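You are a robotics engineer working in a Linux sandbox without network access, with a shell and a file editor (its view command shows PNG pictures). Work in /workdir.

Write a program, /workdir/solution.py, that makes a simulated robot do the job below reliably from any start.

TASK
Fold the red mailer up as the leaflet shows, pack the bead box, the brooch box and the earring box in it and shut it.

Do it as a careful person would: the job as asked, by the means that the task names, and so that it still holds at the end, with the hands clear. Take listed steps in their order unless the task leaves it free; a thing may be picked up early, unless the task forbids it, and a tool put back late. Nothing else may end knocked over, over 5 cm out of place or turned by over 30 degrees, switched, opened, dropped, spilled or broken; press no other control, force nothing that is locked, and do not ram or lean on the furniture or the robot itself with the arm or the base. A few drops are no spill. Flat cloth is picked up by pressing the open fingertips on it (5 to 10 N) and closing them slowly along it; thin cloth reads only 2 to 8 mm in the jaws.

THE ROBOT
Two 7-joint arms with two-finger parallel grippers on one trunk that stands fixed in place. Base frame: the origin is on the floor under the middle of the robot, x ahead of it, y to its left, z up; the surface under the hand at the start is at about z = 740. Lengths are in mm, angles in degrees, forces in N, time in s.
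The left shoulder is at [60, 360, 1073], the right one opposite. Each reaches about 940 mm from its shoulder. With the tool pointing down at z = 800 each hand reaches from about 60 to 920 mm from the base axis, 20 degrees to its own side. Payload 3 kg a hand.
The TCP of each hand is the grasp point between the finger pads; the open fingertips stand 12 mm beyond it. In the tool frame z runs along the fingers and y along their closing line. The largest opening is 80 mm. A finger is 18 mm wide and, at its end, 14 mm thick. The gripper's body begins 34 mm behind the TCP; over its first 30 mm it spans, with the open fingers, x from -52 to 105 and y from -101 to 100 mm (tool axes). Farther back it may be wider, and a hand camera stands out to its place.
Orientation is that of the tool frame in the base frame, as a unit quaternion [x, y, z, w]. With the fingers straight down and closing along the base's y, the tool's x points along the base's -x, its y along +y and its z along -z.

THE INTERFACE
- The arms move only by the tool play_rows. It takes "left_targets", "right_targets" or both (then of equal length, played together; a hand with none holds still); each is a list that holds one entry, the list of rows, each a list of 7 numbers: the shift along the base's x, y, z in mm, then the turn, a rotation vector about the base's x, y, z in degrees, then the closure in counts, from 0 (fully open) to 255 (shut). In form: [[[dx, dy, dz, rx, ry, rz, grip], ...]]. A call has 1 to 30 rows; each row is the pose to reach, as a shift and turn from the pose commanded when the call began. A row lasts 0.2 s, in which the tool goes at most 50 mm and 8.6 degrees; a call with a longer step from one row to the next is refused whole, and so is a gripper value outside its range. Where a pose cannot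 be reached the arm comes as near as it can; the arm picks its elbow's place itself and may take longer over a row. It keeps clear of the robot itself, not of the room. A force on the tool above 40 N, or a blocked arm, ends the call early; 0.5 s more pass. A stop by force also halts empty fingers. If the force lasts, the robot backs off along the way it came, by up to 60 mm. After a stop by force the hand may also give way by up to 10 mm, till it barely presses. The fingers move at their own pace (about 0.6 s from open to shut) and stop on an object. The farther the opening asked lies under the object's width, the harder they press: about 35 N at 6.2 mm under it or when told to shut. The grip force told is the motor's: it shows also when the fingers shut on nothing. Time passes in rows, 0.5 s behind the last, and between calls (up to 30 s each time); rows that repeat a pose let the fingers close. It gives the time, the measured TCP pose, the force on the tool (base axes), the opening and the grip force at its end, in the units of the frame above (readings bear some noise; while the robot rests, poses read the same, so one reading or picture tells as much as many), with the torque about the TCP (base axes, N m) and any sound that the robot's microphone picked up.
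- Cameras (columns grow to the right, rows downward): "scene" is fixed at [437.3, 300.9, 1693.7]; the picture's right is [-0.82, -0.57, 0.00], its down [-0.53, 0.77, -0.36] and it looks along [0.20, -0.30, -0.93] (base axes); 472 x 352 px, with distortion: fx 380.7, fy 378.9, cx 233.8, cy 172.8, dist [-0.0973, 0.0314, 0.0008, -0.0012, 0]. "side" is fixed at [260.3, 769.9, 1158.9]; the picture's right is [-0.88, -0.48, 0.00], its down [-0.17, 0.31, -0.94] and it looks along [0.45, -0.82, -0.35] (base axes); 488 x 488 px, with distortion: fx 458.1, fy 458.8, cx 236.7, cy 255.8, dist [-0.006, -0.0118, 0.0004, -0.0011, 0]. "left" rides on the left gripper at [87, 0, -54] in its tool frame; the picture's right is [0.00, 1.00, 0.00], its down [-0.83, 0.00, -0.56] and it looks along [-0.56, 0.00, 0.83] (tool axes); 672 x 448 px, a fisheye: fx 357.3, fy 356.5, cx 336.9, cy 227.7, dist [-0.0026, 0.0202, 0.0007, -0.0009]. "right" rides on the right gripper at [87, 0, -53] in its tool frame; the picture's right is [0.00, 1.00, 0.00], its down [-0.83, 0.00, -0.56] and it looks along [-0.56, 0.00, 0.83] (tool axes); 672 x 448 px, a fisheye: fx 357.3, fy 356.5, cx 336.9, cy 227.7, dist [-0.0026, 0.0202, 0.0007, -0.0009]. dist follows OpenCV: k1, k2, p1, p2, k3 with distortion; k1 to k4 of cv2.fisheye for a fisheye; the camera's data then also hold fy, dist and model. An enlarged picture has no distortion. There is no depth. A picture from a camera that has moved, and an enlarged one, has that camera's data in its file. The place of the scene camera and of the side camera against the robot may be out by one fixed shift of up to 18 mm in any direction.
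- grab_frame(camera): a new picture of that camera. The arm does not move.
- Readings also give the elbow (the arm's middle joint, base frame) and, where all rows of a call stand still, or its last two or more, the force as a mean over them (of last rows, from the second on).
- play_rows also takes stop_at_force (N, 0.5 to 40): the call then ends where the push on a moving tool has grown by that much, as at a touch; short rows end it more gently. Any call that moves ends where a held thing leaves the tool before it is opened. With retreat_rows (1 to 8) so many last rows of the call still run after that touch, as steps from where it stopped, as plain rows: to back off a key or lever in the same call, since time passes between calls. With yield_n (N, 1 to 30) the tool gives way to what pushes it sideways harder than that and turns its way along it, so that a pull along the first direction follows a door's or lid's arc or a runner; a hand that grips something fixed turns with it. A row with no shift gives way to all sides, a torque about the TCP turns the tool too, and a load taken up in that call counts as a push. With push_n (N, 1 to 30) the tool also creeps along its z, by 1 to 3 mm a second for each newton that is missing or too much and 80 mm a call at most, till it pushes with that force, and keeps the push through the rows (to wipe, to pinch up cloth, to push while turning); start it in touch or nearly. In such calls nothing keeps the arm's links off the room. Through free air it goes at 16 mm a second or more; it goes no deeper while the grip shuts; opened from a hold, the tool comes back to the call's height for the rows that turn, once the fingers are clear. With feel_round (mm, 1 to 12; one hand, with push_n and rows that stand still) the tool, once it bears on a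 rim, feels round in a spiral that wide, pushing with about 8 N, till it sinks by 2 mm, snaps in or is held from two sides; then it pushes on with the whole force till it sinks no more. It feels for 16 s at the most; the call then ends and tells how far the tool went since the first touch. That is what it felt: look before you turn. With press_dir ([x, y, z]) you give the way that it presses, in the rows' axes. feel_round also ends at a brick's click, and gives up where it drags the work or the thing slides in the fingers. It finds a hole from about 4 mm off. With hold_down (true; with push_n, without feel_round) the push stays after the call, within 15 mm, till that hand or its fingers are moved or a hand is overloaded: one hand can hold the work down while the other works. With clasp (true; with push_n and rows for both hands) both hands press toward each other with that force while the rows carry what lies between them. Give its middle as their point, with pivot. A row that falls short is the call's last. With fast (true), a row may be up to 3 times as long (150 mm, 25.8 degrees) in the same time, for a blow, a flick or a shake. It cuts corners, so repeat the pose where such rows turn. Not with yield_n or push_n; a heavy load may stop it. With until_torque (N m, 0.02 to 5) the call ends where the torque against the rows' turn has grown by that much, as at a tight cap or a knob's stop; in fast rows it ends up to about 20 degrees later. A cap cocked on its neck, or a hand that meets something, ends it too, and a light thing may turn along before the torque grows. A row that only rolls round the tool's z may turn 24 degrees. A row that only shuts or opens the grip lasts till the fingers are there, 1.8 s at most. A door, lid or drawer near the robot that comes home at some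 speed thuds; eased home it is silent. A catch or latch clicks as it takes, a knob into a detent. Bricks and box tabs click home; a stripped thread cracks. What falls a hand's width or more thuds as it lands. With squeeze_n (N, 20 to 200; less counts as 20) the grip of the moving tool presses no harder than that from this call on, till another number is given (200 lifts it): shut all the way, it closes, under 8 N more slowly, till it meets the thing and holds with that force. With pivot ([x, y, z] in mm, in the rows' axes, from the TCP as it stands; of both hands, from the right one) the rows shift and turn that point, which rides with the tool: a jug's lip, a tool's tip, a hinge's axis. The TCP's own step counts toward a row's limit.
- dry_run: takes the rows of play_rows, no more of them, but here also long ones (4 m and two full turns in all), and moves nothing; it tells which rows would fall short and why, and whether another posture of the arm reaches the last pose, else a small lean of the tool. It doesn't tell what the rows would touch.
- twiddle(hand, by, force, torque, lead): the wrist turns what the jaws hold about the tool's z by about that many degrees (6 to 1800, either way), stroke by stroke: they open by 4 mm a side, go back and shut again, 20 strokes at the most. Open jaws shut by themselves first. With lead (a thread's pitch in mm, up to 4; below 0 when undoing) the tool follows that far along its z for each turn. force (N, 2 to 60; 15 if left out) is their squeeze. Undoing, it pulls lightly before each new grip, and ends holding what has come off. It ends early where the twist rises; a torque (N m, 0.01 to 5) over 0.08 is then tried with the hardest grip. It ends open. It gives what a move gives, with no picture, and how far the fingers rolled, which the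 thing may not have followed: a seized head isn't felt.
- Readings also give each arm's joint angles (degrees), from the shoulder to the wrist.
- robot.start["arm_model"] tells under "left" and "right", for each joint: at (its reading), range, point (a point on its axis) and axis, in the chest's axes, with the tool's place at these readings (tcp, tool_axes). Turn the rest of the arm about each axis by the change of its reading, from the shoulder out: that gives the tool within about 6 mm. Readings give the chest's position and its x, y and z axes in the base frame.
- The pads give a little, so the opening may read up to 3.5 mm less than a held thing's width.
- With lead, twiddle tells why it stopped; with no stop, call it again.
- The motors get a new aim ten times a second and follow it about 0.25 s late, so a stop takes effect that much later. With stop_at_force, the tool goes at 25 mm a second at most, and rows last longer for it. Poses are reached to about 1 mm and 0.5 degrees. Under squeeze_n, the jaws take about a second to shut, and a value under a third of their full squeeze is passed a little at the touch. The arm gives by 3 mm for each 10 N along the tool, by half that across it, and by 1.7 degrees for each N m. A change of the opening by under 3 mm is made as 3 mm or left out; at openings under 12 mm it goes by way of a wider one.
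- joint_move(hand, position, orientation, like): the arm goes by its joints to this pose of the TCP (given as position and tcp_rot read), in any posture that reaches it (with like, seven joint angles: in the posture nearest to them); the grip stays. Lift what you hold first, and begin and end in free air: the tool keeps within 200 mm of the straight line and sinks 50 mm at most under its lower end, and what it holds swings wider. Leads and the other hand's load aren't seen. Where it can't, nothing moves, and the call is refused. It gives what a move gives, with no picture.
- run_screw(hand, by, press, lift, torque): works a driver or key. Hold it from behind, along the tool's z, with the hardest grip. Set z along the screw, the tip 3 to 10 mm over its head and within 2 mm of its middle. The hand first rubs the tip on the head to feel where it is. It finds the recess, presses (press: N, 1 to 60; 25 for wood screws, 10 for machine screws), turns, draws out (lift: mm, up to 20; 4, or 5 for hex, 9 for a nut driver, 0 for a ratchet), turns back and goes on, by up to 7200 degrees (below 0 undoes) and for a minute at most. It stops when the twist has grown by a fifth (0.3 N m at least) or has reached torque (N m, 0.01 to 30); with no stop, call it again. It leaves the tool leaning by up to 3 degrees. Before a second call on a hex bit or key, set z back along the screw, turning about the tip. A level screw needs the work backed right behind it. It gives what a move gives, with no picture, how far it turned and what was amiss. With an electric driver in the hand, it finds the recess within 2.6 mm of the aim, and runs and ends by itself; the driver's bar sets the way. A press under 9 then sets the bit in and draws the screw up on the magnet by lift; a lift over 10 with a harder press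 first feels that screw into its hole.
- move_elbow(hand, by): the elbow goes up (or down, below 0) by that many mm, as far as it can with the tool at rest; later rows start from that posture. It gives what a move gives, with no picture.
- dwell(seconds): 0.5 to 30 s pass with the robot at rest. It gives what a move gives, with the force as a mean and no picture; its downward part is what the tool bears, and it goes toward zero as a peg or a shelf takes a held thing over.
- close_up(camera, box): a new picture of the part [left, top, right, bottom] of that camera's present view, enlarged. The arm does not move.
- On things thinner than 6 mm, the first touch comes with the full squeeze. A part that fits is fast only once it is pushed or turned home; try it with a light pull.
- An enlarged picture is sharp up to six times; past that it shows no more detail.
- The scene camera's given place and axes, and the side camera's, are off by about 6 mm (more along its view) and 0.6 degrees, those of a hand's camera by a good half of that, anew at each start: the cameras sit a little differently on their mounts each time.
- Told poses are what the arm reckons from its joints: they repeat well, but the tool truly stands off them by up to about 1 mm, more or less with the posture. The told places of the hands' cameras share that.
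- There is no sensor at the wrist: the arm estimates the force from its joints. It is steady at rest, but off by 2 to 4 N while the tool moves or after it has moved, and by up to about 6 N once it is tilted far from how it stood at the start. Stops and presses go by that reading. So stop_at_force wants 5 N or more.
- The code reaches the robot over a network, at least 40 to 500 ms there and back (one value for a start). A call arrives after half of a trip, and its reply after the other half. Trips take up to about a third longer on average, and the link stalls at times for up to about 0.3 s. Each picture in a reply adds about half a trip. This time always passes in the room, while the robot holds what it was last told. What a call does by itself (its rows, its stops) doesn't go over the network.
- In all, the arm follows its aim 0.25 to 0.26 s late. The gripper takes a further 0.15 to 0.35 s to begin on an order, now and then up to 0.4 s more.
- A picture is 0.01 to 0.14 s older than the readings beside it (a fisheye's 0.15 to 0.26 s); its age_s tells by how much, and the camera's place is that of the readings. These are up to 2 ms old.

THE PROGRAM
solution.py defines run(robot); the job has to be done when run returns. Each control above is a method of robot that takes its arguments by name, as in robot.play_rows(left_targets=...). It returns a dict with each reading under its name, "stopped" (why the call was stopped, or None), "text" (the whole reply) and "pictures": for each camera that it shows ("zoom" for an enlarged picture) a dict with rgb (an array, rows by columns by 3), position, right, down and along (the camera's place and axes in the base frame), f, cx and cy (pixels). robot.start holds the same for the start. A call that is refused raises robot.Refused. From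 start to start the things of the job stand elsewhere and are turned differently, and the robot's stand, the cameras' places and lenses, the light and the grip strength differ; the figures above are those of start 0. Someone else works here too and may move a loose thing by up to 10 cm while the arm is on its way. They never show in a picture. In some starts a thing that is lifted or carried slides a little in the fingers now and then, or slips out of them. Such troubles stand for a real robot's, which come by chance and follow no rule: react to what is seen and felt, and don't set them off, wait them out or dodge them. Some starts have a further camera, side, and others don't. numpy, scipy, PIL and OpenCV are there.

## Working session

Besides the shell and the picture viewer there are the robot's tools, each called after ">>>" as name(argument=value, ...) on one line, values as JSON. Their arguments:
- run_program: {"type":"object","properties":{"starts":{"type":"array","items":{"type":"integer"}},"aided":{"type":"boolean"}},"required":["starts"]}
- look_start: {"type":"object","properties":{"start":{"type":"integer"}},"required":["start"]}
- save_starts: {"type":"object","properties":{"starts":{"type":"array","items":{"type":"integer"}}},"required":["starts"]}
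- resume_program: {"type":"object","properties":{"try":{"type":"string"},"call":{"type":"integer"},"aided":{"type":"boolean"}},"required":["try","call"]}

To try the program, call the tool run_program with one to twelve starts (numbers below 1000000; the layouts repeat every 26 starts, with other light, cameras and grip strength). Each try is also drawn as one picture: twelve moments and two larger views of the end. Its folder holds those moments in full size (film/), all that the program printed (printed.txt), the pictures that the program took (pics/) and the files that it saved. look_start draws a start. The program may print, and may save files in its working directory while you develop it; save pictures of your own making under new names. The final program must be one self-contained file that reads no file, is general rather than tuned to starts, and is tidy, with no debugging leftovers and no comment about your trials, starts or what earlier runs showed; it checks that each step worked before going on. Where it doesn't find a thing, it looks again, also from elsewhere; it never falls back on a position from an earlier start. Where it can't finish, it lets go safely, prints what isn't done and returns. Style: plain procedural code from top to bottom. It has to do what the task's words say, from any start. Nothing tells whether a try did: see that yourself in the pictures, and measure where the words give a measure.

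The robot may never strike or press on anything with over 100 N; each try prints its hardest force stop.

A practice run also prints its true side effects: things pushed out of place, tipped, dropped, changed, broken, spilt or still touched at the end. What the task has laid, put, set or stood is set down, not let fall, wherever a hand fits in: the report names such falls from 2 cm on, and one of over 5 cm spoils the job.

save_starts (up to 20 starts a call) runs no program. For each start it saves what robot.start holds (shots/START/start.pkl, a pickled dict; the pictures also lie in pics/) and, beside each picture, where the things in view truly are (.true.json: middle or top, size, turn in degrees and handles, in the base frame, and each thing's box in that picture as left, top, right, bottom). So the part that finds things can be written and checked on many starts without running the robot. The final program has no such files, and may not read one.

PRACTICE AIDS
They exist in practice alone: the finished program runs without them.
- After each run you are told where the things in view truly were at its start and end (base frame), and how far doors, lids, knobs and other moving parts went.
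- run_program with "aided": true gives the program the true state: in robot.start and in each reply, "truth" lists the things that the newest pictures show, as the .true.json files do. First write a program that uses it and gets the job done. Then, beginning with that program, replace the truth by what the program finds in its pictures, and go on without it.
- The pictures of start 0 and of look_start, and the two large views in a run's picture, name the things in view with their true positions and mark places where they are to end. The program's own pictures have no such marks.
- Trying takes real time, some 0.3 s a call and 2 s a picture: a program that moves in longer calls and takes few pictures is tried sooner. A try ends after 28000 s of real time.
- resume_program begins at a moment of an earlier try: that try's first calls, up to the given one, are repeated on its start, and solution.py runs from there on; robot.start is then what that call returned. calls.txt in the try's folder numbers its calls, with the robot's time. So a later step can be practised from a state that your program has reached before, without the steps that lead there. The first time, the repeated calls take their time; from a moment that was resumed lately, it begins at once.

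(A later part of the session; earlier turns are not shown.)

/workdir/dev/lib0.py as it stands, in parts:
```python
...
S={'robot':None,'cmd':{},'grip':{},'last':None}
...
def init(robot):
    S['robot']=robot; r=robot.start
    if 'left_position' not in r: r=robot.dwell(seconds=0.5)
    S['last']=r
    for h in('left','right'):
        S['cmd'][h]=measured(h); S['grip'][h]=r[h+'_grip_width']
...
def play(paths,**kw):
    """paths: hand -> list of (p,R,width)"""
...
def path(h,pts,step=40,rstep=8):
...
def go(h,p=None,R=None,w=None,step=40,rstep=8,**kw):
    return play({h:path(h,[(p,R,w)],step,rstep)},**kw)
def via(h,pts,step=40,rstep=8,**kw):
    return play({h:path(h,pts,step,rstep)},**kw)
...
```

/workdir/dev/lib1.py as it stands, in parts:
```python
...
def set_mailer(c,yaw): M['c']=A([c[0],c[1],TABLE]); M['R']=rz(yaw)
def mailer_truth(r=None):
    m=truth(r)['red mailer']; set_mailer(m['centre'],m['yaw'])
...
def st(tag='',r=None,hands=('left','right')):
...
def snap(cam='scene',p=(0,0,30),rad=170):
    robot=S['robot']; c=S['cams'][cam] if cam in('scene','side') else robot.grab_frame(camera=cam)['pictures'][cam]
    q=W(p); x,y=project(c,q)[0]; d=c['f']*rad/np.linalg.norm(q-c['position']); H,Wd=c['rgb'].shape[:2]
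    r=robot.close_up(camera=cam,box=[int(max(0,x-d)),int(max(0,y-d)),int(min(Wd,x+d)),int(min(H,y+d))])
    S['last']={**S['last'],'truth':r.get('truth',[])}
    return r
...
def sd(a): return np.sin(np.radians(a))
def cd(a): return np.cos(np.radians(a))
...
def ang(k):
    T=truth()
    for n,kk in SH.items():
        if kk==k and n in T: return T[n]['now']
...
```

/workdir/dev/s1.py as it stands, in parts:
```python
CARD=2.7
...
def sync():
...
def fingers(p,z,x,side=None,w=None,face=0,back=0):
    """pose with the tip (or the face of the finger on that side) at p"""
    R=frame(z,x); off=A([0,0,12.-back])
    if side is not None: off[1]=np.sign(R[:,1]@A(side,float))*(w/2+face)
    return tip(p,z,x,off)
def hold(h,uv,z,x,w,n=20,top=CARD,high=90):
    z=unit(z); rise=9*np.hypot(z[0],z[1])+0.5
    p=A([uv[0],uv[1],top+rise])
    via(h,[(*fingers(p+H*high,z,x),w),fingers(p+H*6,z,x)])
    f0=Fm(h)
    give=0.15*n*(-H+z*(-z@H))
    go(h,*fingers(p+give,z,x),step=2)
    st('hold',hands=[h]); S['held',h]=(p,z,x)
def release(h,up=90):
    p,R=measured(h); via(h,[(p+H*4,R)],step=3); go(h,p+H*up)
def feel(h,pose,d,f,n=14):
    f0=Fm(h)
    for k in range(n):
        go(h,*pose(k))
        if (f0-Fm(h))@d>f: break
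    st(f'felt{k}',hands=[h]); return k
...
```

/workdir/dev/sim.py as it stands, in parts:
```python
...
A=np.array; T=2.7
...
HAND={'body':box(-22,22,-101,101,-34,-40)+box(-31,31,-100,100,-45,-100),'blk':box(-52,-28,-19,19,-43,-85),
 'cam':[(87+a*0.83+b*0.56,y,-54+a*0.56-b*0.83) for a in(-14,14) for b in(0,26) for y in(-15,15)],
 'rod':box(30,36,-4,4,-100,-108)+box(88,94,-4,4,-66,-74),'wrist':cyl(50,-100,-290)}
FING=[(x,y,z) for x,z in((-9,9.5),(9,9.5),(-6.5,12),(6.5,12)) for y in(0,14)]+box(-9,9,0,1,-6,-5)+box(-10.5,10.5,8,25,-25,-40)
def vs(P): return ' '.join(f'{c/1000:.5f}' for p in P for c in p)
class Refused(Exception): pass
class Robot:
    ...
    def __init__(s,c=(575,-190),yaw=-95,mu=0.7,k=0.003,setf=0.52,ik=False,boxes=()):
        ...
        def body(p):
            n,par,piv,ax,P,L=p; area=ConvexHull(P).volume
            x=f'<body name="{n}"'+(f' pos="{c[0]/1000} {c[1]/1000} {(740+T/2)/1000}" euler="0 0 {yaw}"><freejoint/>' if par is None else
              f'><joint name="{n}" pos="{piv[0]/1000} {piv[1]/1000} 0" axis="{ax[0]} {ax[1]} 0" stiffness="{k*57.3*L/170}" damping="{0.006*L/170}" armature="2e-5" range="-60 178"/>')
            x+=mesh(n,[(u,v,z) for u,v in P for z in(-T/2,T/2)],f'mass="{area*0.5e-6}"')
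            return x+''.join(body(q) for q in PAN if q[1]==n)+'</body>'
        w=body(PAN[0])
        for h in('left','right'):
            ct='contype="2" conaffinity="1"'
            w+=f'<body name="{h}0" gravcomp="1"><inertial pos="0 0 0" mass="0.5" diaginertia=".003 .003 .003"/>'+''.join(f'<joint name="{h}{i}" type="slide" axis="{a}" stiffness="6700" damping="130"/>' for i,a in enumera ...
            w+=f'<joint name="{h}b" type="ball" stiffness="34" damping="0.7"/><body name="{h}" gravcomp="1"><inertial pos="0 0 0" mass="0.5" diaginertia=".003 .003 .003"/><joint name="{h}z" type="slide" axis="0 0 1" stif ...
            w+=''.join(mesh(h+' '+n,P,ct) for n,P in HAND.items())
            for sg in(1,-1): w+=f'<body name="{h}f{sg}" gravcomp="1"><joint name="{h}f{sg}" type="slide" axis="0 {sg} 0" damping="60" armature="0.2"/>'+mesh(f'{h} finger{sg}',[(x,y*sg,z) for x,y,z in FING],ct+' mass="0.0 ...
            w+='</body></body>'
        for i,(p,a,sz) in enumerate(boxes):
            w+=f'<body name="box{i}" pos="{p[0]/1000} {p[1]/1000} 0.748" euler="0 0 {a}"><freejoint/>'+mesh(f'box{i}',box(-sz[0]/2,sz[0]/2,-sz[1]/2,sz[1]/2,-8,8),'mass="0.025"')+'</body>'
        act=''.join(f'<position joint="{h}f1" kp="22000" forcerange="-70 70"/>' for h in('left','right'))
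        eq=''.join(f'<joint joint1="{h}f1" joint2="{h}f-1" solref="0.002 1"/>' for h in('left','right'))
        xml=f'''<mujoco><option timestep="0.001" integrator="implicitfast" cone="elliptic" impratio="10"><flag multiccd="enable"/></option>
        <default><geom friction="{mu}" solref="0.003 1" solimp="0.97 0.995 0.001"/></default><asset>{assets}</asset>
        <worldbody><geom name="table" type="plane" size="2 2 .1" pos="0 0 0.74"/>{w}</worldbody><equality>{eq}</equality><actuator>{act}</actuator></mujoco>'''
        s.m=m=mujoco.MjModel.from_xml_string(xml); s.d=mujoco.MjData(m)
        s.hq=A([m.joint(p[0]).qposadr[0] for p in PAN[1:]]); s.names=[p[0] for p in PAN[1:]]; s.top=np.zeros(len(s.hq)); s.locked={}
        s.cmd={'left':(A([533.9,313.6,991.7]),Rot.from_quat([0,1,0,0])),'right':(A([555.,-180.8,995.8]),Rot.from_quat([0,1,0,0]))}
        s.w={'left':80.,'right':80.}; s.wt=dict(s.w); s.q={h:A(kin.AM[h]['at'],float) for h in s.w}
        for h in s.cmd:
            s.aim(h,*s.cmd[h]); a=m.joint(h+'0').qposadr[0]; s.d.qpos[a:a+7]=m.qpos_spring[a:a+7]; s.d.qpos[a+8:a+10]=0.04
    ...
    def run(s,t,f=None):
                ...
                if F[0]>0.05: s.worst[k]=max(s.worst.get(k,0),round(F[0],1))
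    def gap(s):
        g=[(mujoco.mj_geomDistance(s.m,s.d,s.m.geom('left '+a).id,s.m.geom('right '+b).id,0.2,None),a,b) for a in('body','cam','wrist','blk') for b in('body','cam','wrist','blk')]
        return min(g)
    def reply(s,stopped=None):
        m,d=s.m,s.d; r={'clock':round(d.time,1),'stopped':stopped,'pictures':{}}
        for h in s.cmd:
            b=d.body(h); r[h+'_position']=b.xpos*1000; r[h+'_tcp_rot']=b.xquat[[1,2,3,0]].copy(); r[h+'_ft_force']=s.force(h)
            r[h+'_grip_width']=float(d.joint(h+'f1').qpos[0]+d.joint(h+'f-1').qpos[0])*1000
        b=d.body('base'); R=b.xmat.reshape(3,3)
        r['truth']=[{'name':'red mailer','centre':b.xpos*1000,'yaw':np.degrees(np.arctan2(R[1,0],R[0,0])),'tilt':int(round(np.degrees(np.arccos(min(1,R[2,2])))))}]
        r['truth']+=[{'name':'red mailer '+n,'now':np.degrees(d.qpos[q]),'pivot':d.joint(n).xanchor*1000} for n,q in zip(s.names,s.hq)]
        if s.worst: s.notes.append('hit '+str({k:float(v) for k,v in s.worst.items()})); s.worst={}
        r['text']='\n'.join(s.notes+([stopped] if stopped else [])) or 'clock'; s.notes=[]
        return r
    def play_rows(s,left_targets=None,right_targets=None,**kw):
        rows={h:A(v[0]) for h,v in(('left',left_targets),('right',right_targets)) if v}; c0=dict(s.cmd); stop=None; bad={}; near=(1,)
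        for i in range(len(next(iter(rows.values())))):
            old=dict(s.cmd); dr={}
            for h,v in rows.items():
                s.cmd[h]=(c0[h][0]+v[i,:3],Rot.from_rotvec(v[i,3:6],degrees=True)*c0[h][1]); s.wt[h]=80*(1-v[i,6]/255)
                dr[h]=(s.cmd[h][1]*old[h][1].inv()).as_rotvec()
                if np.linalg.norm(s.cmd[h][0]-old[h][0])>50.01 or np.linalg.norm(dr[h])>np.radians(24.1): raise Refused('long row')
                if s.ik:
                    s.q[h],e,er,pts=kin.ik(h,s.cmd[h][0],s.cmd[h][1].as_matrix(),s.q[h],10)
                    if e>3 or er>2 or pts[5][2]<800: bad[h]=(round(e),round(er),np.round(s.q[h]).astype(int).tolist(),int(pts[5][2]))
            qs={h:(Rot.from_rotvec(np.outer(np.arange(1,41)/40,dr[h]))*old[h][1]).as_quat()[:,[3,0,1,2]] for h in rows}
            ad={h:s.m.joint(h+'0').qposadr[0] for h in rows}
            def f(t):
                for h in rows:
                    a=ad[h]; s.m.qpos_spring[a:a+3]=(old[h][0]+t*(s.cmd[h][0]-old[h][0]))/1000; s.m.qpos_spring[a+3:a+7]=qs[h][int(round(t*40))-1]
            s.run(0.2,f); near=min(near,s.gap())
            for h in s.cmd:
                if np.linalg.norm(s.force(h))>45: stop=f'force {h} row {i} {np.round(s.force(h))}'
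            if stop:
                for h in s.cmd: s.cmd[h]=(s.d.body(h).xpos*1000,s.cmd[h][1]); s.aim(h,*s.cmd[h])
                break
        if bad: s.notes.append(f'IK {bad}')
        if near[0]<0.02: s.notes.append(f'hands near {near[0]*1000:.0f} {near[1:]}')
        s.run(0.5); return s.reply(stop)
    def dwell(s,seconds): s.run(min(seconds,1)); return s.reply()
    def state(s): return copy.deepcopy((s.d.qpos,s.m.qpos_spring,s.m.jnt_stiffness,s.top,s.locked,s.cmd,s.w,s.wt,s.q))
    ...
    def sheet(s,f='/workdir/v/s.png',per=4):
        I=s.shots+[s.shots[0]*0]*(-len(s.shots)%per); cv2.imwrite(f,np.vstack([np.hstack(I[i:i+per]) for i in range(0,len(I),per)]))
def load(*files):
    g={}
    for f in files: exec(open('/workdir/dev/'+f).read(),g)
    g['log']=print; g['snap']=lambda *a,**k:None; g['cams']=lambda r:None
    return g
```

```bash
cd /workdir/dev; python3 - <<'E'
s=open('sim.py').read()
a=s.index("    def gap(s):"); b=s.index("    def reply(")
s=s[:a]+'''    def gap(s):
        Q=[CLOUD@s.d.body(h).xmat.reshape(3,3).T+s.d.body(h).xpos*1000 for h in('left','right')]
        d,j=cKDTree(Q[0]).query(Q[1],distance_upper_bound=40); i=d.argmin()
        return (d[i]/1000,CN[j[i]],CN[i]) if np.isfinite(d[i]) else (1,)
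'''+s[b:]
s=s.replace("def vs(P)","""from scipy.spatial import cKDTree
CLOUD=[];CN=[]
for n,P in HAND.items():
    P=A(P,float); hl=ConvexHull(P); rg=np.random.default_rng(0)
    for t in hl.simplices:
        ar=np.linalg.norm(np.cross(P[t[1]]-P[t[0]],P[t[2]]-P[t[0]]))/2
        Q=np.vstack([P[t[:1]],rg.dirichlet([1,1,1],int(ar/150)+1)@P[t]]); CLOUD+=list(Q); CN+=[n]*len(Q)
CLOUD=A(CLOUD)
def vs(P)""")
s=s.replace("s.run(0.2,f); near=min(near,s.gap())","s.run(0.2,f); near=min(near,s.gap()) if i%2==0 else near")
s=s.replace("if near[0]<0.02","if near[0]<0.03")
open('sim.py','w').write(s)
E
cat > s2.py <<'E'
SIDE={1:'right',-1:'left'}
def aside(s,pitch,yaw=0):
    """tool axes for a hand that comes from side s, pitched down, yawed toward the front"""
    d=-s*U*cd(yaw)-V*sd(yaw)
    return d*cd(pitch)-H*sd(pitch),d*sd(pitch)+H*cd(pitch)
def shot(tag,**k):
    if hasattr(S['robot'],'shot'): S['robot'].shot(tag,**k)
    elif S.get('pics'): snap('side')
def lift_front(s=1):
    a,b=SIDE[s],SIDE[-s]
    play({a:path(a,[(*fingers([s*120,50,170],*aside(s,90)),80)]),b:path(b,[(*fingers([-s*60,-170,150],*aside(s,90)[:1],-s*U),80)])})
    hold(a,(s*50,50),*aside(s,55),80)
    at=lambda v,h:fingers([-s*35,v,h],-H,-s*U,V,80,14)
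    via(b,[at(-124,6)]); via(b,[at(-124,0.2),at(-119,0.2)],step=2)
    k=feel(b,lambda k:at(-118+k,0.2),V,7); v0=-118+k
    via(b,[at(v0+63*(1-cd(t))+t/60,0.2+62*sd(t)) for t in(2,4,7,10,15,20,27,34,41,48,55,62)],step=7); st('arc',hands=[b])
    via(b,[at(v0+42,52),at(v0+58,50)],step=6); st('top'); shot('F top')
    via(b,[at(-105,50),at(-125,110)],step=15); release(a); st('rest')
def grip_front(h,s,a,u,r=40):
    """pose of a hand that holds the front wall at angle a"""
    e=-V*cd(a)+H*sd(a)
    return fingers(A([u,-51.5,CARD/2])+e*r,-e,s*U)
def shelf(v,h=60,u=93): return fingers([u,v,h],*aside(1,0))
def carry(c,yaw):
    sync(); a=max(56,ang('F')); u=25
    via('left',[(*grip_front('left',-1,a,u,110),36)]); go('left',*grip_front('left',-1,a,u),step=15); go('left',w=0); dwell(0.6); st('pinched',hands=['left']); shot('pinch')
    p,R=S['cmd']['left']; go('left',p+H*100,step=20); st('up',hands=['left'])
    set_mailer(c,yaw); p,R=grip_front('left',-1,35,u); go('left',p+H*100,R,step=25,rstep=5); st('level',hands=['left']); shot('level')
    via('right',[(*fingers([260,175,160],*aside(1,30)),0),shelf(175,u=200),shelf(175)]); shot('shelf')
    p,R=grip_front('left',-1,60,u); via('left',[(p+H*45,R),grip_front('left',-1,85,u)],step=12,rstep=5); st('on shelf'); shot('on shelf')
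    play({'right':path('right',[shelf(115)],step=10),'left':path('left',[grip_front('left',-1,95,u)],rstep=3)}); st('B50'); shot('B50')
    go('right',*shelf(92),step=10); st('B70')
    play({'right':path('right',[shelf(76)],step=6),'left':path('left',[grip_front('left',-1,85,u)],rstep=3)}); st('B85'); shot('B85')
    play({'right':path('right',[shelf(160),shelf(160,u=190)],step=15),'left':path('left',[grip_front('left',-1,56,u)],rstep=4)}); st('back')
    go('left',w=36); go('left',*grip_front('left',-1,56,u,120)); st('let go'); shot('rest')
E
cat > l1.py <<'E'
import sim,time,pickle
g=sim.load('lib0.py','lib1.py','s1.py','s2.py'); globals().update(g)
r=sim.Robot((618,-208),-133,ik=True); t=time.time()
init(r); mailer_truth(r.start); lift_front(); carry((575,-170),-95); r.sheet(); print(time.time()-t); pickle.dump(r.state(),open('A.pkl','wb'))
E
python3 l1.py
```

```text
  ! 4.1 IK {'right': (0, 14, [35, 8, -32, 134, 7, 39, 117], 1128)}
  ! 6.2 IK {'right': (0, 3, [41, 11, -36, 136, 21, 32, 117], 1107)}
hold       t8 r:[49.1, 50.0, 6.4] F[-2.1, 0.0, 12.8] w80 | M[0, 0, 1] y-133 t0 
felt5      t15 l:[-35.2, -168.2, 0.5] F[-1.0, -8.1, 1.1] w79 | M[0, 0, 1] y-133 t0 
arc        t19 l:[-35.0, -133.2, 56.8] F[0.0, -4.8, 6.2] w80 | M[0, 1, 1] y-133 t0 F=63
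top        t21 l:[-35.0, -109.4, 60.7] F[0.2, -4.9, 35.9] w80 r:[49.4, 50.2, 6.4] F[0.0, 1.5, 12.1] w80 | M[0, 1, 1] y-133 t0 F=85 Lbe=1 Lo=3 Lt=-1 Ro=2 Rt=-1
rest       t25 l:[-35.0, -179.0, 110.0] F[-0.0, 0.0, 0.0] w80 r:[49.4, 50.1, 96.4] F[0.0, -0.0, 0.0] w80 | M[0, 1, 1] y-133 t0 F=44
  ! 26.7 hands near 26 ('body', 'body')
  ! 28.2 hands near 2 ('body', 'body')
  ! 28.9 hands near 2 ('body', 'body')
pinched    t30 l:[25.0, -73.9, 34.6] F[0.1, -0.0, 0.2] w3 | M[0, 0, 2] y-133 t0 F=56
  ! 31.0 hands near 7 ('body', 'body')
up         t31 l:[25.0, -73.9, 134.4] F[-0.0, -0.1, -0.4] w3 | M[-3, -5, 83] y-132 t22 F=34 B=2 lid=4 tuck=3 Lo=-1 Ro=-1
  ! 33.3 hands near 27 ('body', 'body')
level      t33 l:[25.0, -84.2, 124.2] F[-0.0, -0.2, -0.7] w2 | M[-8, -4, 95] y-90 t10 F=26 B=-3 tuck=2 Lo=-1 Lt=-1 Ro=-1
on shelf   t39 l:[25.0, -55.0, 41.5] F[-0.2, -0.2, 1.1] w3 r:[93.0, 175.0, 60.0] F[-0.0, 0.0, 0.0] w0 | M[0, 0, 3] y-95 t1 F=85 tuck=2 Lo=-1 Rbe=3 Ro=1 Rt=3 Ri=1 Rw=5
B50        t41 l:[25.0, -48.0, 41.5] F[0.2, -0.1, 1.2] w3 r:[93.0, 115.0, 60.0] F[0.0, -0.0, 0.0] w-0 | M[1, 0, 2] y-95 t1 F=94 B=1 tuck=2 Rbe=3 Rt=3 Ri=1 Rw=5
B70        t42 l:[25.0, -48.0, 41.5] F[0.3, -0.3, 1.2] w3 r:[93.0, 92.0, 60.0] F[0.0, -0.0, 0.0] w-0 | M[1, 0, 2] y-95 t1 F=94 B=1 tuck=2 Rbe=3 Rt=3 Ri=1 Rw=5
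B85        t43 l:[25.0, -55.0, 41.5] F[0.3, -0.0, 0.9] w3 r:[93.0, 76.0, 60.0] F[-0.0, 0.0, 0.0] w-0 | M[1, 0, 2] y-95 t1 F=84 B=1 tuck=2 Rbe=3 Rt=3 Ri=1 Rw=5
back       t46 l:[25.0, -73.9, 34.5] F[0.2, 0.0, 0.1] w3 r:[190.0, 160.0, 60.0] F[0.0, -0.0, 0.0] w-0 | M[1, -1, 2] y-95 t1 F=55 B=1 tuck=2 Rbe=3 Rt=3 Ri=1 Rw=5
let go     t48 l:[25.0, -118.6, 100.8] F[0.0, -0.0, 0.0] w36 r:[190.0, 160.0, 60.0] F[-0.0, 0.0, 0.0] w-0 | M[1, -1, 1] y-95 t0 F=48 tuck=2 Rbe=3 Rt=3 Ri=1 Rw=5
12.313436031341553
```

View /workdir/v/s.png

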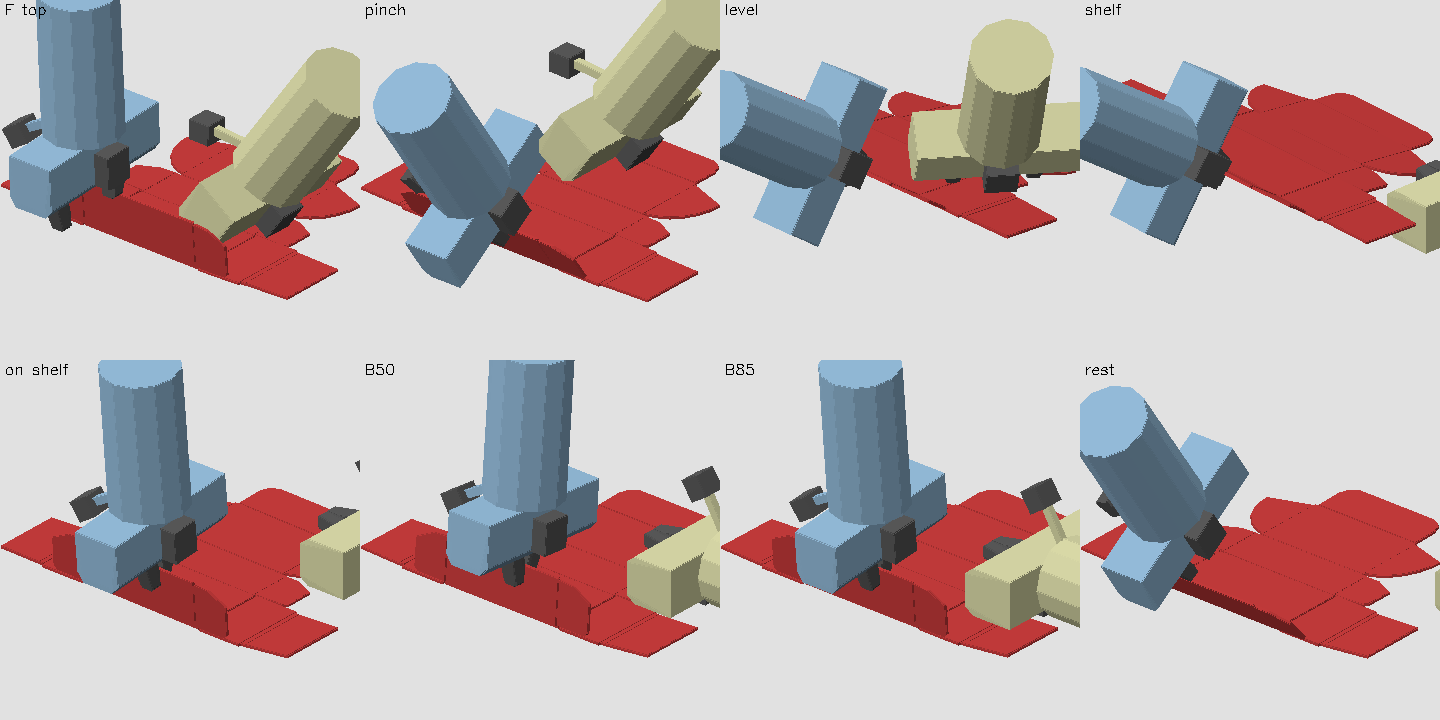

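```bash
cd /workdir/dev; python3 - <<'E'
s=open('s2.py').read()
s=s.replace("""48,55,62)],step=7); st('arc',hands=[b])
    via(b,[at(v0+42,52),at(v0+58,50)],step=6); st('top'); shot('F top')
    via(b,[at(-105,50),at(-125,110)],step=15); release(a); st('rest')""","""48,55,62,70)],step=7); st('arc',hands=[b])
    via(b,[at(v0+20,56),at(-125,90)],step=15); st('rest')""")
s=s.replace("a=max(56,ang('F')); u=25","a=56; u=-25").replace("110),36)])","110),66)])")
s=s.replace("""    p,R=S['cmd']['left']; go('left',p+H*100,step=20); st('up',hands=['left'])
    set_mailer(c,yaw); p,R=grip_front('left',-1,35,u); go('left',p+H*100,R,step=25,rstep=5)""","""    release('right',40); set_mailer(c,yaw); go('right',*fingers([300,175,170],*aside(1,40)),0)
    p,R=S['cmd']['left']; go('left',p+H*80,step=20); st('up',hands=['left'])
    p,R=grip_front('left',-1,35,u); go('left',p+H*160,R,step=25,rstep=5)""")
s=s.replace("[(*fingers([260,175,160],*aside(1,30)),0),shelf(175,u=200)","[shelf(175,u=200)")
s+='''
def hold_side(s,n=25): hold(SIDE[s],(s*185,0),*aside(s,50),64,n)
def crease(a,r,u,off=0,s=1):
    """point off behind the front (s=-1) or back wall at angle a, r from its crease"""
    return A([u,s*(51.5+r*cd(a)+off*sd(a)),CARD/2+r*sd(a)-off*cd(a)])
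def over_back():
    sync(); hold_side(-1); shot('hold')
    via('right',[shelf(165,u=170),shelf(165),shelf(120)],step=20); st('B50'); shot('B50')
    go('right',*shelf(96),step=8); st('B68')
    for a,r,u,yaw,pitch in((80,58,88,20,0),(95,55,75,40,15),(110,52,65,55,28),(125,50,55,70,40),(138,48,50,80,48),(142,48,50,80,48)):
        z,x=aside(1,pitch,yaw); go('right',*fingers(crease(a,r,u,8),z,x,-V+U*.01,0,14*cd(yaw)),step=8,rstep=5); st(f'B{a}'); shot(f'B{a}',views=((30,25),))
    via('right',[fingers(crease(110,55,55,8),*aside(1,35,70)),fingers(crease(70,60,80,25),*aside(1,15,45)),shelf(130,u=200,h=90)],step=15); st('rest'); shot('rest')
'''
open('s2.py','w').write(s)
E
sed -i 's/carry((575,-170),-95);/carry((575,-170),-95); over_back();/' l1.py; python3 l1.py
```

```text
  ! 4.1 IK {'right': (0, 14, [35, 8, -32, 134, 7, 39, 117], 1128)}
  ! 6.2 IK {'right': (0, 3, [41, 11, -36, 136, 21, 32, 117], 1107)}
hold       t8 r:[49.1, 50.0, 6.4] F[-2.1, 0.0, 12.8] w80 | M[0, 0, 1] y-133 t0 
felt5      t15 l:[-35.2, -168.2, 0.5] F[-1.0, -8.1, 1.1] w79 | M[0, 0, 1] y-133 t0 
arc        t20 l:[-35.0, -124.9, 60.4] F[0.1, -3.9, 6.4] w80 | M[0, 1, 1] y-133 t0 F=71
rest       t21 l:[-35.0, -179.0, 90.0] F[-0.0, -0.0, 0.0] w80 r:[49.4, 50.1, 6.4] F[-0.0, 0.9, 12.2] w80 | M[0, 1, 1] y-133 t0 F=36
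pinched    t26 l:[-25.0, -74.0, 34.7] F[-0.2, -0.5, 0.4] w3 | M[0, 0, 1] y-133 t0 F=56
up         t31 l:[-30.9, 4.3, 114.4] F[0.0, -0.0, -0.4] w3 | M[30, 45, 60] y-132 t24 F=32 B=7 lid=8 tuck=5 Lo=-2 Ro=-2
level      t33 l:[-25.0, -84.2, 184.2] F[-0.0, -0.1, -0.6] w3 | M[-11, 0, 146] y-89 t17 F=19 B=-2 lid=1 tuck=2 Lo=-2 Ro=-2
  ! 38.3 hit {'right inner wall/right body': 0.5}
on shelf   t38 l:[-25.0, -55.0, 41.5] F[0.0, -0.5, 1.2] w3 r:[93.0, 175.0, 60.0] F[0.0, 0.0, 0.0] w0 | M[1, 0, 2] y-95 t1 F=84 B=1 lid=1 tuck=2 Rfe=-14 Rbe=6 Ro=15 Rt=12 Ri=11 Rw=5
  ! 40.0 hit {'right inner wall/right body': 5.8}
B50        t40 l:[-25.2, -48.5, 41.3] F[-1.2, -2.9, 0.5] w5 r:[93.6, 115.3, 60.0] F[1.9, 2.9, 0.3] w-0 | M[8, -5, 2] y-104 t1 F=95 lid=1 tuck=2 Lo=-1 Rfe=-13 Rbe=6 Ro=11 Rt=29 Ri=25 Rw=5
  ! 41.1 hit {'right inner wall/right body': 5.0}
B70        t41 l:[-25.2, -48.6, 41.5] F[-1.7, -3.4, 1.2] w7 r:[93.5, 92.5, 60.0] F[1.8, 4.2, 0.0] w0 | M[12, -9, 3] y-111 t1 F=95 lid=1 tuck=2 Lo=-2 Rfe=-14 Rbe=6 Ro=13 Rt=22 Ri=19 Rw=5
  ! 42.4 hit {'right inner wall/right body': 5.8}
B85        t42 l:[-25.2, -55.6, 41.3] F[-1.7, -4.2, 0.0] w8 r:[93.4, 76.4, 60.0] F[1.4, 4.0, 0.1] w0 | M[16, -13, 3] y-114 t1 F=85 lid=1 tuck=2 Lo=-2 Rfe=-12 Rbe=6 Ro=12 Rt=18 Ri=16 Rw=5
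  ! 45.5 hit {'right inner wall/right body': 2.7}
back       t46 l:[-25.0, -73.9, 34.5] F[0.1, 0.1, 0.2] w3 r:[190.0, 160.0, 60.0] F[0.0, -0.0, 0.0] w-0 | M[1, -1, 2] y-95 t1 F=55 B=1 lid=1 tuck=2 Rfe=-6 Rbe=6 Ro=18 Rt=17 Ri=15 Rw=5
let go     t47 l:[-25.0, -118.6, 100.8] F[0.0, -0.0, 0.0] w36 r:[190.0, 160.0, 60.0] F[-0.0, 0.0, 0.0] w-0 | M[1, -1, 1] y-95 t0 F=48 lid=1 tuck=2 Rfe=-3 Rbe=6 Ro=19 Rt=17 Ri=15 Rw=5
  ! 52.6 IK {'left': (51, 13, [3, 70, 24, 66, -155, -31, -102], 914)}
  ! 54.5 IK {'left': (50, 13, [4, 72, 23, 64, -154, -31, -103], 902)}
hold       t54 l:[-184.0, 0.0, 6.7] F[1.4, 0.0, 15.8] w64 | M[0, 0, 1] y-95 t0 F=48 lid=1 tuck=2 Lt=-2 Li=2 Rfe=-3 Rbe=6 Ro=19 Rt=17 Ri=15 Rw=5
  ! 56.8 hit {'right inner wall/right body': 3.1}
B50        t57 l:[-184.3, -0.2, 6.7] F[-0.0, -1.3, 15.4] w64 r:[93.2, 120.1, 60.0] F[0.7, 1.0, 0.2] w-0 | M[-1, -16, 1] y-100 t0 F=48 lid=1 tuck=2 Lt=-2 Li=2 Rfe=-3 Rbe=6 Ro=19 Rt=19 Ri=17 Rw=5
  ! 57.9 hit {'right inner wall/right body': 3.1}
B68        t58 l:[-184.3, -0.2, 6.7] F[0.1, -1.3, 15.4] w64 r:[93.2, 96.1, 60.0] F[0.6, 0.9, 0.2] w-0 | M[-3, -29, 1] y-103 t0 F=48 lid=1 tuck=2 Lt=-2 Li=2 Rfe=-3 Rbe=6 Ro=19 Rt=18 Ri=16 Rw=5
  ! 59.2 hit {'right lid wing/right blk': 0.1}
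B80        t59 l:[-184.3, -0.1, 6.7] F[0.0, -0.3, 15.4] w64 r:[83.5, 81.8, 57.1] F[-0.0, -0.0, 0.1] w-0 | M[-3, -29, 1] y-103 t0 F=48 tuck=2 Lt=-2 Li=1 Rfe=-3 Rbe=6 Ro=19 Rt=17 Ri=15 Rw=3
B95        t61 l:[-184.3, -0.0, 6.7] F[0.0, -0.1, 15.4] w64 r:[68.1, 62.9, 56.8] F[-0.0, -0.0, -0.0] w0 | M[-3, -29, 1] y-103 t0 F=48 lid=1 tuck=2 Lt=-2 Li=1 Rfe=-3 Rbe=6 Ro=19 Rt=17 Ri=15 Rw=5
B110       t62 l:[-184.3, -0.0, 6.7] F[-0.0, -0.0, 15.4] w64 r:[58.4, 45.8, 53.0] F[-0.0, -0.0, -0.0] w0 | M[-3, -29, 1] y-103 t0 F=48 lid=1 tuck=2 Lt=-2 Li=1 Rfe=-3 Rbe=6 Ro=19 Rt=17 Ri=15 Rw=5
B125       t63 l:[-184.3, -0.0, 6.7] F[-0.0, -0.0, 15.4] w64 r:[50.5, 31.0, 46.9] F[-0.0, -0.0, -0.0] w0 | M[-3, -29, 1] y-103 t0 F=48 lid=1 tuck=2 Lt=-2 Li=1 Rfe=-3 Rbe=6 Ro=19 Rt=17 Ri=15 Rw=5
B138       t64 l:[-184.3, 0.0, 6.7] F[-0.0, -0.0, 15.4] w64 r:[47.6, 21.6, 39.4] F[-0.0, -0.0, -0.0] w-0 | M[-3, -29, 1] y-103 t0 F=48 lid=1 tuck=2 Lt=-2 Li=1 Rfe=-3 Rbe=6 Ro=19 Rt=17 Ri=15 Rw=5
B142       t65 l:[-184.3, 0.0, 6.7] F[-0.0, -0.0, 15.4] w64 r:[47.6, 19.0, 37.2] F[-0.0, -0.0, -0.0] w-0 | M[-3, -29, 1] y-103 t0 F=48 lid=1 tuck=2 Lt=-2 Li=1 Rfe=-3 Rbe=6 Ro=19 Rt=17 Ri=15 Rw=5
rest       t69 l:[-184.3, 0.0, 6.7] F[-0.0, -0.0, 15.4] w64 r:[200.0, 130.0, 90.0] F[0.0, 0.0, -0.0] w0 | M[-3, -29, 1] y-103 t0 F=48 lid=1 tuck=2 Lt=-2 Li=1 Rfe=-3 Rbe=6 Ro=19 Rt=17 Ri=15 Rw=5
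18.47762894630432
```

View /workdir/v/s.png

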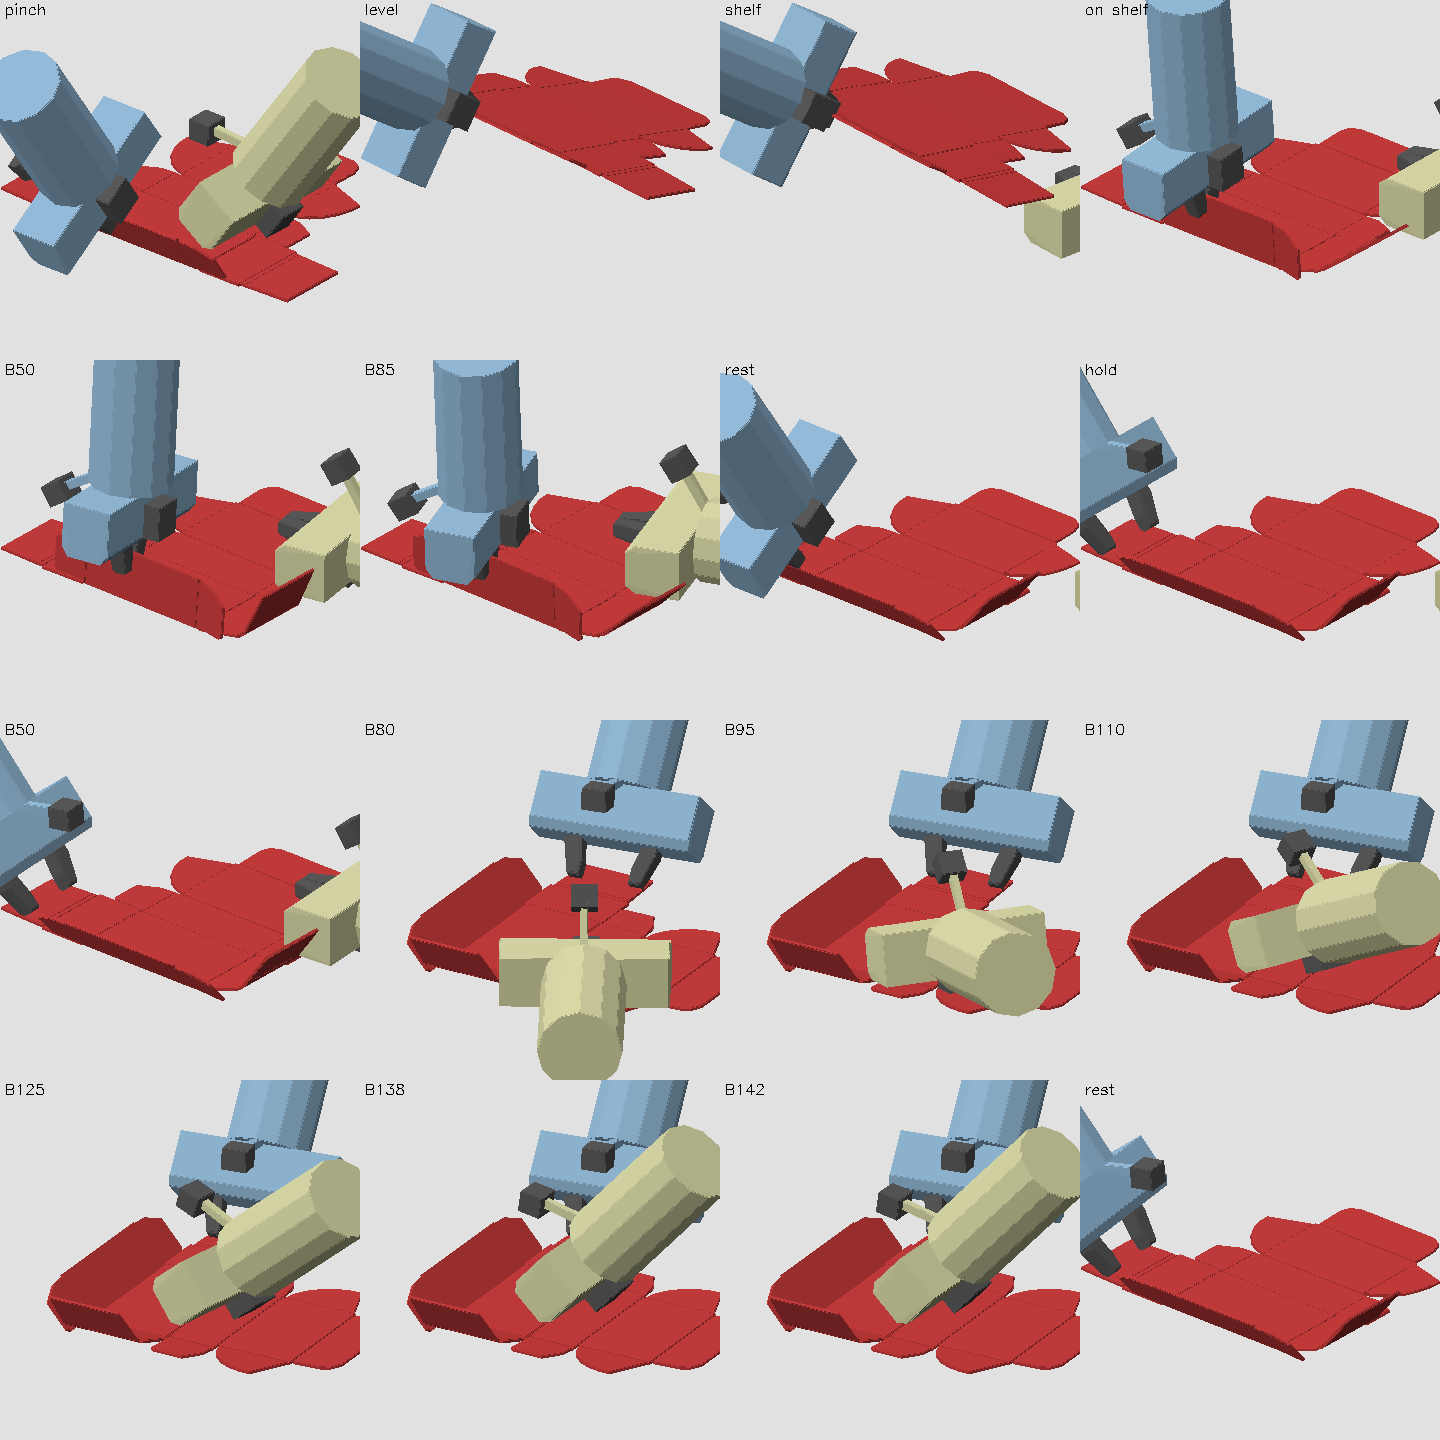

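```bash
cd /workdir/dev; python3 - <<'E'
s=open('sim.py').read()
s=s.replace("""ct+' mass="0.05"')+'</body>'""","""ct+' mass="0.05"')+''.join(f'<geom name="{h} pad{sg}{x}{z}" type="sphere" size="0.002" pos="{x/1000} {sg*0.0017} {z/1000}" mass="0.001" {ct}/>' for x in(-7,7) for z in(-4,10))+'</body>'""")
s=s.replace('impratio="10"','impratio="30"')
open('sim.py','w').write(s)
s=open('s2.py').read()
a=s.index("    play({'right':path('right',[shelf(115)]"); b=s.index("def hold_side")
s=s[:a]+'''    def both(pr,a,step=8): play({'right':path('right',[pr],step=step,rstep=5),'left':path('left',[grip_front('left',-1,a,u)],rstep=4)})
    both(shelf(120),95); st('B50'); shot('B50')
    both(shelf(96),88); st('B68')
    for a,r,uu,yaw,pitch,f in((80,58,88,20,0,75),(95,54,75,40,15,58),(110,51,60,55,28,50),(125,49,45,70,40,50),(138,48,40,80,48,50),(143,48,40,80,48,50)):
        z,x=aside(1,pitch,yaw); both(fingers(crease(a,r,uu,8),z,x,-V+U*.01,0,14*cd(yaw)),f); st(f'B{a}'); shot(f'B{a}',views=((10,20),))
    via('right',[fingers(crease(110,55,55,8),*aside(1,35,70)),fingers(crease(70,60,80,25),*aside(1,15,45)),shelf(130,u=200,h=90)],step=15); st('rest')
    go('left',w=36); go('left',*grip_front('left',-1,60,u,120)); st('let go'); shot('rest')
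'''+s[b:s.index("def over_back")]
s=s.replace("u=-25","u=25")
open('s2.py','w').write(s)
E
sed -i 's/ over_back();//' l1.py; python3 l1.py
```

```text
  ! 4.1 IK {'right': (0, 14, [35, 8, -32, 134, 7, 39, 117], 1128)}
  ! 6.2 IK {'right': (0, 3, [41, 11, -36, 136, 21, 32, 117], 1107)}
hold       t8 r:[49.1, 50.0, 7.0] F[-2.7, 0.0, 15.4] w80 | M[0, 0, 1] y-133 t0 
felt5      t15 l:[-35.2, -168.3, 0.4] F[-1.4, -8.9, 0.6] w79 | M[0, 0, 1] y-133 t0 
arc        t20 l:[-35.0, -124.9, 60.5] F[-0.0, -4.0, 6.7] w80 | M[0, 0, 1] y-133 t0 F=72
rest       t21 l:[-35.0, -179.0, 90.0] F[-0.0, -0.0, 0.0] w80 r:[49.6, 50.1, 7.0] F[-0.3, 0.8, 14.7] w80 | M[0, 0, 1] y-133 t0 F=37
  ! 24.3 hands near 30 ('body', 'body')
  ! 25.0 hands near 29 ('body', 'body')
pinched    t26 l:[25.0, -74.0, 34.7] F[0.0, -0.8, 0.3] w3 | M[0, 0, 1] y-133 t0 F=56
  ! 26.7 hands near 28 ('body', 'body')
  ! 27.4 hands near 8 ('body', 'body')
  ! 29.3 hands near 26 ('body', 'body')
up         t31 l:[8.4, -27.0, 114.4] F[0.0, 0.1, -0.4] w3 | M[32, 43, 61] y-133 t23 F=33 B=6 lid=7 tuck=5 Lo=-2 Ro=-2
level      t33 l:[25.0, -84.2, 184.2] F[0.0, -0.0, -0.5] w3 | M[0, -2, 147] y-95 t16 F=19 B=-2 tuck=2 Lo=-2 Ro=-2
on shelf   t38 l:[25.1, -55.0, 41.6] F[0.7, -0.4, 1.2] w3 r:[93.0, 175.0, 59.9] F[0.1, 0.0, -0.4] w-0 | M[0, 0, 1] y-95 t0 F=85 B=24 lid=13 tuck=2 Rw=13
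B50        t40 l:[25.0, -48.1, 41.4] F[0.0, -0.9, 0.9] w3 r:[93.2, 120.2, 60.0] F[0.5, 1.2, 0.2] w-0 | M[0, 0, 1] y-95 t0 F=95 B=40 lid=20 tuck=2 Rw=26
B68        t41 l:[25.0, -53.0, 41.5] F[-0.3, -0.9, 0.7] w3 r:[93.2, 96.2, 60.1] F[0.8, 1.6, 0.6] w-0 | M[0, 0, 1] y-95 t0 F=88 B=53 lid=20 tuck=2 Rw=40
B80        t43 l:[24.7, -62.4, 40.3] F[-1.8, -3.0, 0.6] w3 r:[88.3, 85.9, 61.7] F[13.6, 20.4, 31.0] w-1 | M[0, -1, 1] y-95 t0 F=75 B=57 lid=15 tuck=2 Rbe=1 Ro=2 Rw=44
  ! 43.3 force right row 0 [ 21. -20.  39.]
B95        t43 l:[24.6, -64.7, 39.7] F[-0.7, -1.9, -0.3] w3 r:[87.5, 83.7, 62.8] F[0.8, 2.2, 1.2] w-0 | M[0, -1, 1] y-95 t0 F=72 B=59 lid=15 tuck=2 Rbe=2 Rw=47
  ! 44.6 force right row 3 [ 15. -31.  32.]
B110       t45 l:[23.4, -75.0, 36.1] F[-2.3, -2.8, -0.8] w3 r:[79.8, 71.4, 64.1] F[2.8, 2.3, 2.9] w0 | M[-4, -3, 2] y-93 t0 F=58 B=63 lid=41 tuck=3 Lo=-1 Rbe=5 Ro=1 Rw=52
  ! 45.7 force right row 2 [ 14. -38.  42.]
B125       t46 l:[23.6, -79.7, 33.3] F[-2.0, -2.1, -1.1] w4 r:[75.1, 64.1, 66.7] F[3.2, 2.2, 3.5] w-0 | M[-7, -5, 2] y-91 t1 F=50 B=71 lid=48 tuck=3 Lo=-1 Rbe=6 Ro=1 Rw=41
  ! 46.8 force right row 2 [ 10. -39.  45.]
B138       t47 l:[23.5, -79.5, 32.8] F[-2.3, -2.2, -1.2] w4 r:[71.9, 57.2, 68.5] F[3.5, 2.1, 3.6] w-0 | M[-10, -5, 2] y-90 t1 F=50 B=79 lid=46 tuck=3 Lo=-1 Rbe=6 Ro=1 Rw=35
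  ! 47.7 force right row 1 [  5. -31.  36.]
B143       t48 l:[23.7, -79.0, 32.6] F[-2.5, -1.9, -0.8] w4 r:[70.1, 52.8, 69.1] F[3.3, 1.9, 3.0] w-0 | M[-11, -5, 2] y-89 t1 F=50 B=85 lid=43 tuck=3 Lo=-1 Rbe=6 Ro=1 Rw=32
  ! 48.6 force right row 1 [  1. -50.  60.]
rest       t49 l:[22.1, -79.6, 32.5] F[-2.3, -1.2, -0.4] w4 r:[65.1, 47.6, 69.5] F[3.2, 2.0, 2.7] w-0 | M[-14, -6, 2] y-88 t1 F=50 B=91 lid=37 tuck=3 Lo=-1 Rbe=6 Ro=1 Rw=32
  ! 50.4 hit {'tuck flap/left body': 0.2}
let go     t50 l:[23.7, -111.9, 105.3] F[-0.0, -0.0, 0.0] w36 r:[64.6, 47.4, 69.3] F[0.6, 1.6, 2.1] w0 | M[-14, -7, 1] y-88 t0 F=49 B=91 lid=37 tuck=3 Rbe=6 Rw=32
23.625929832458496
```

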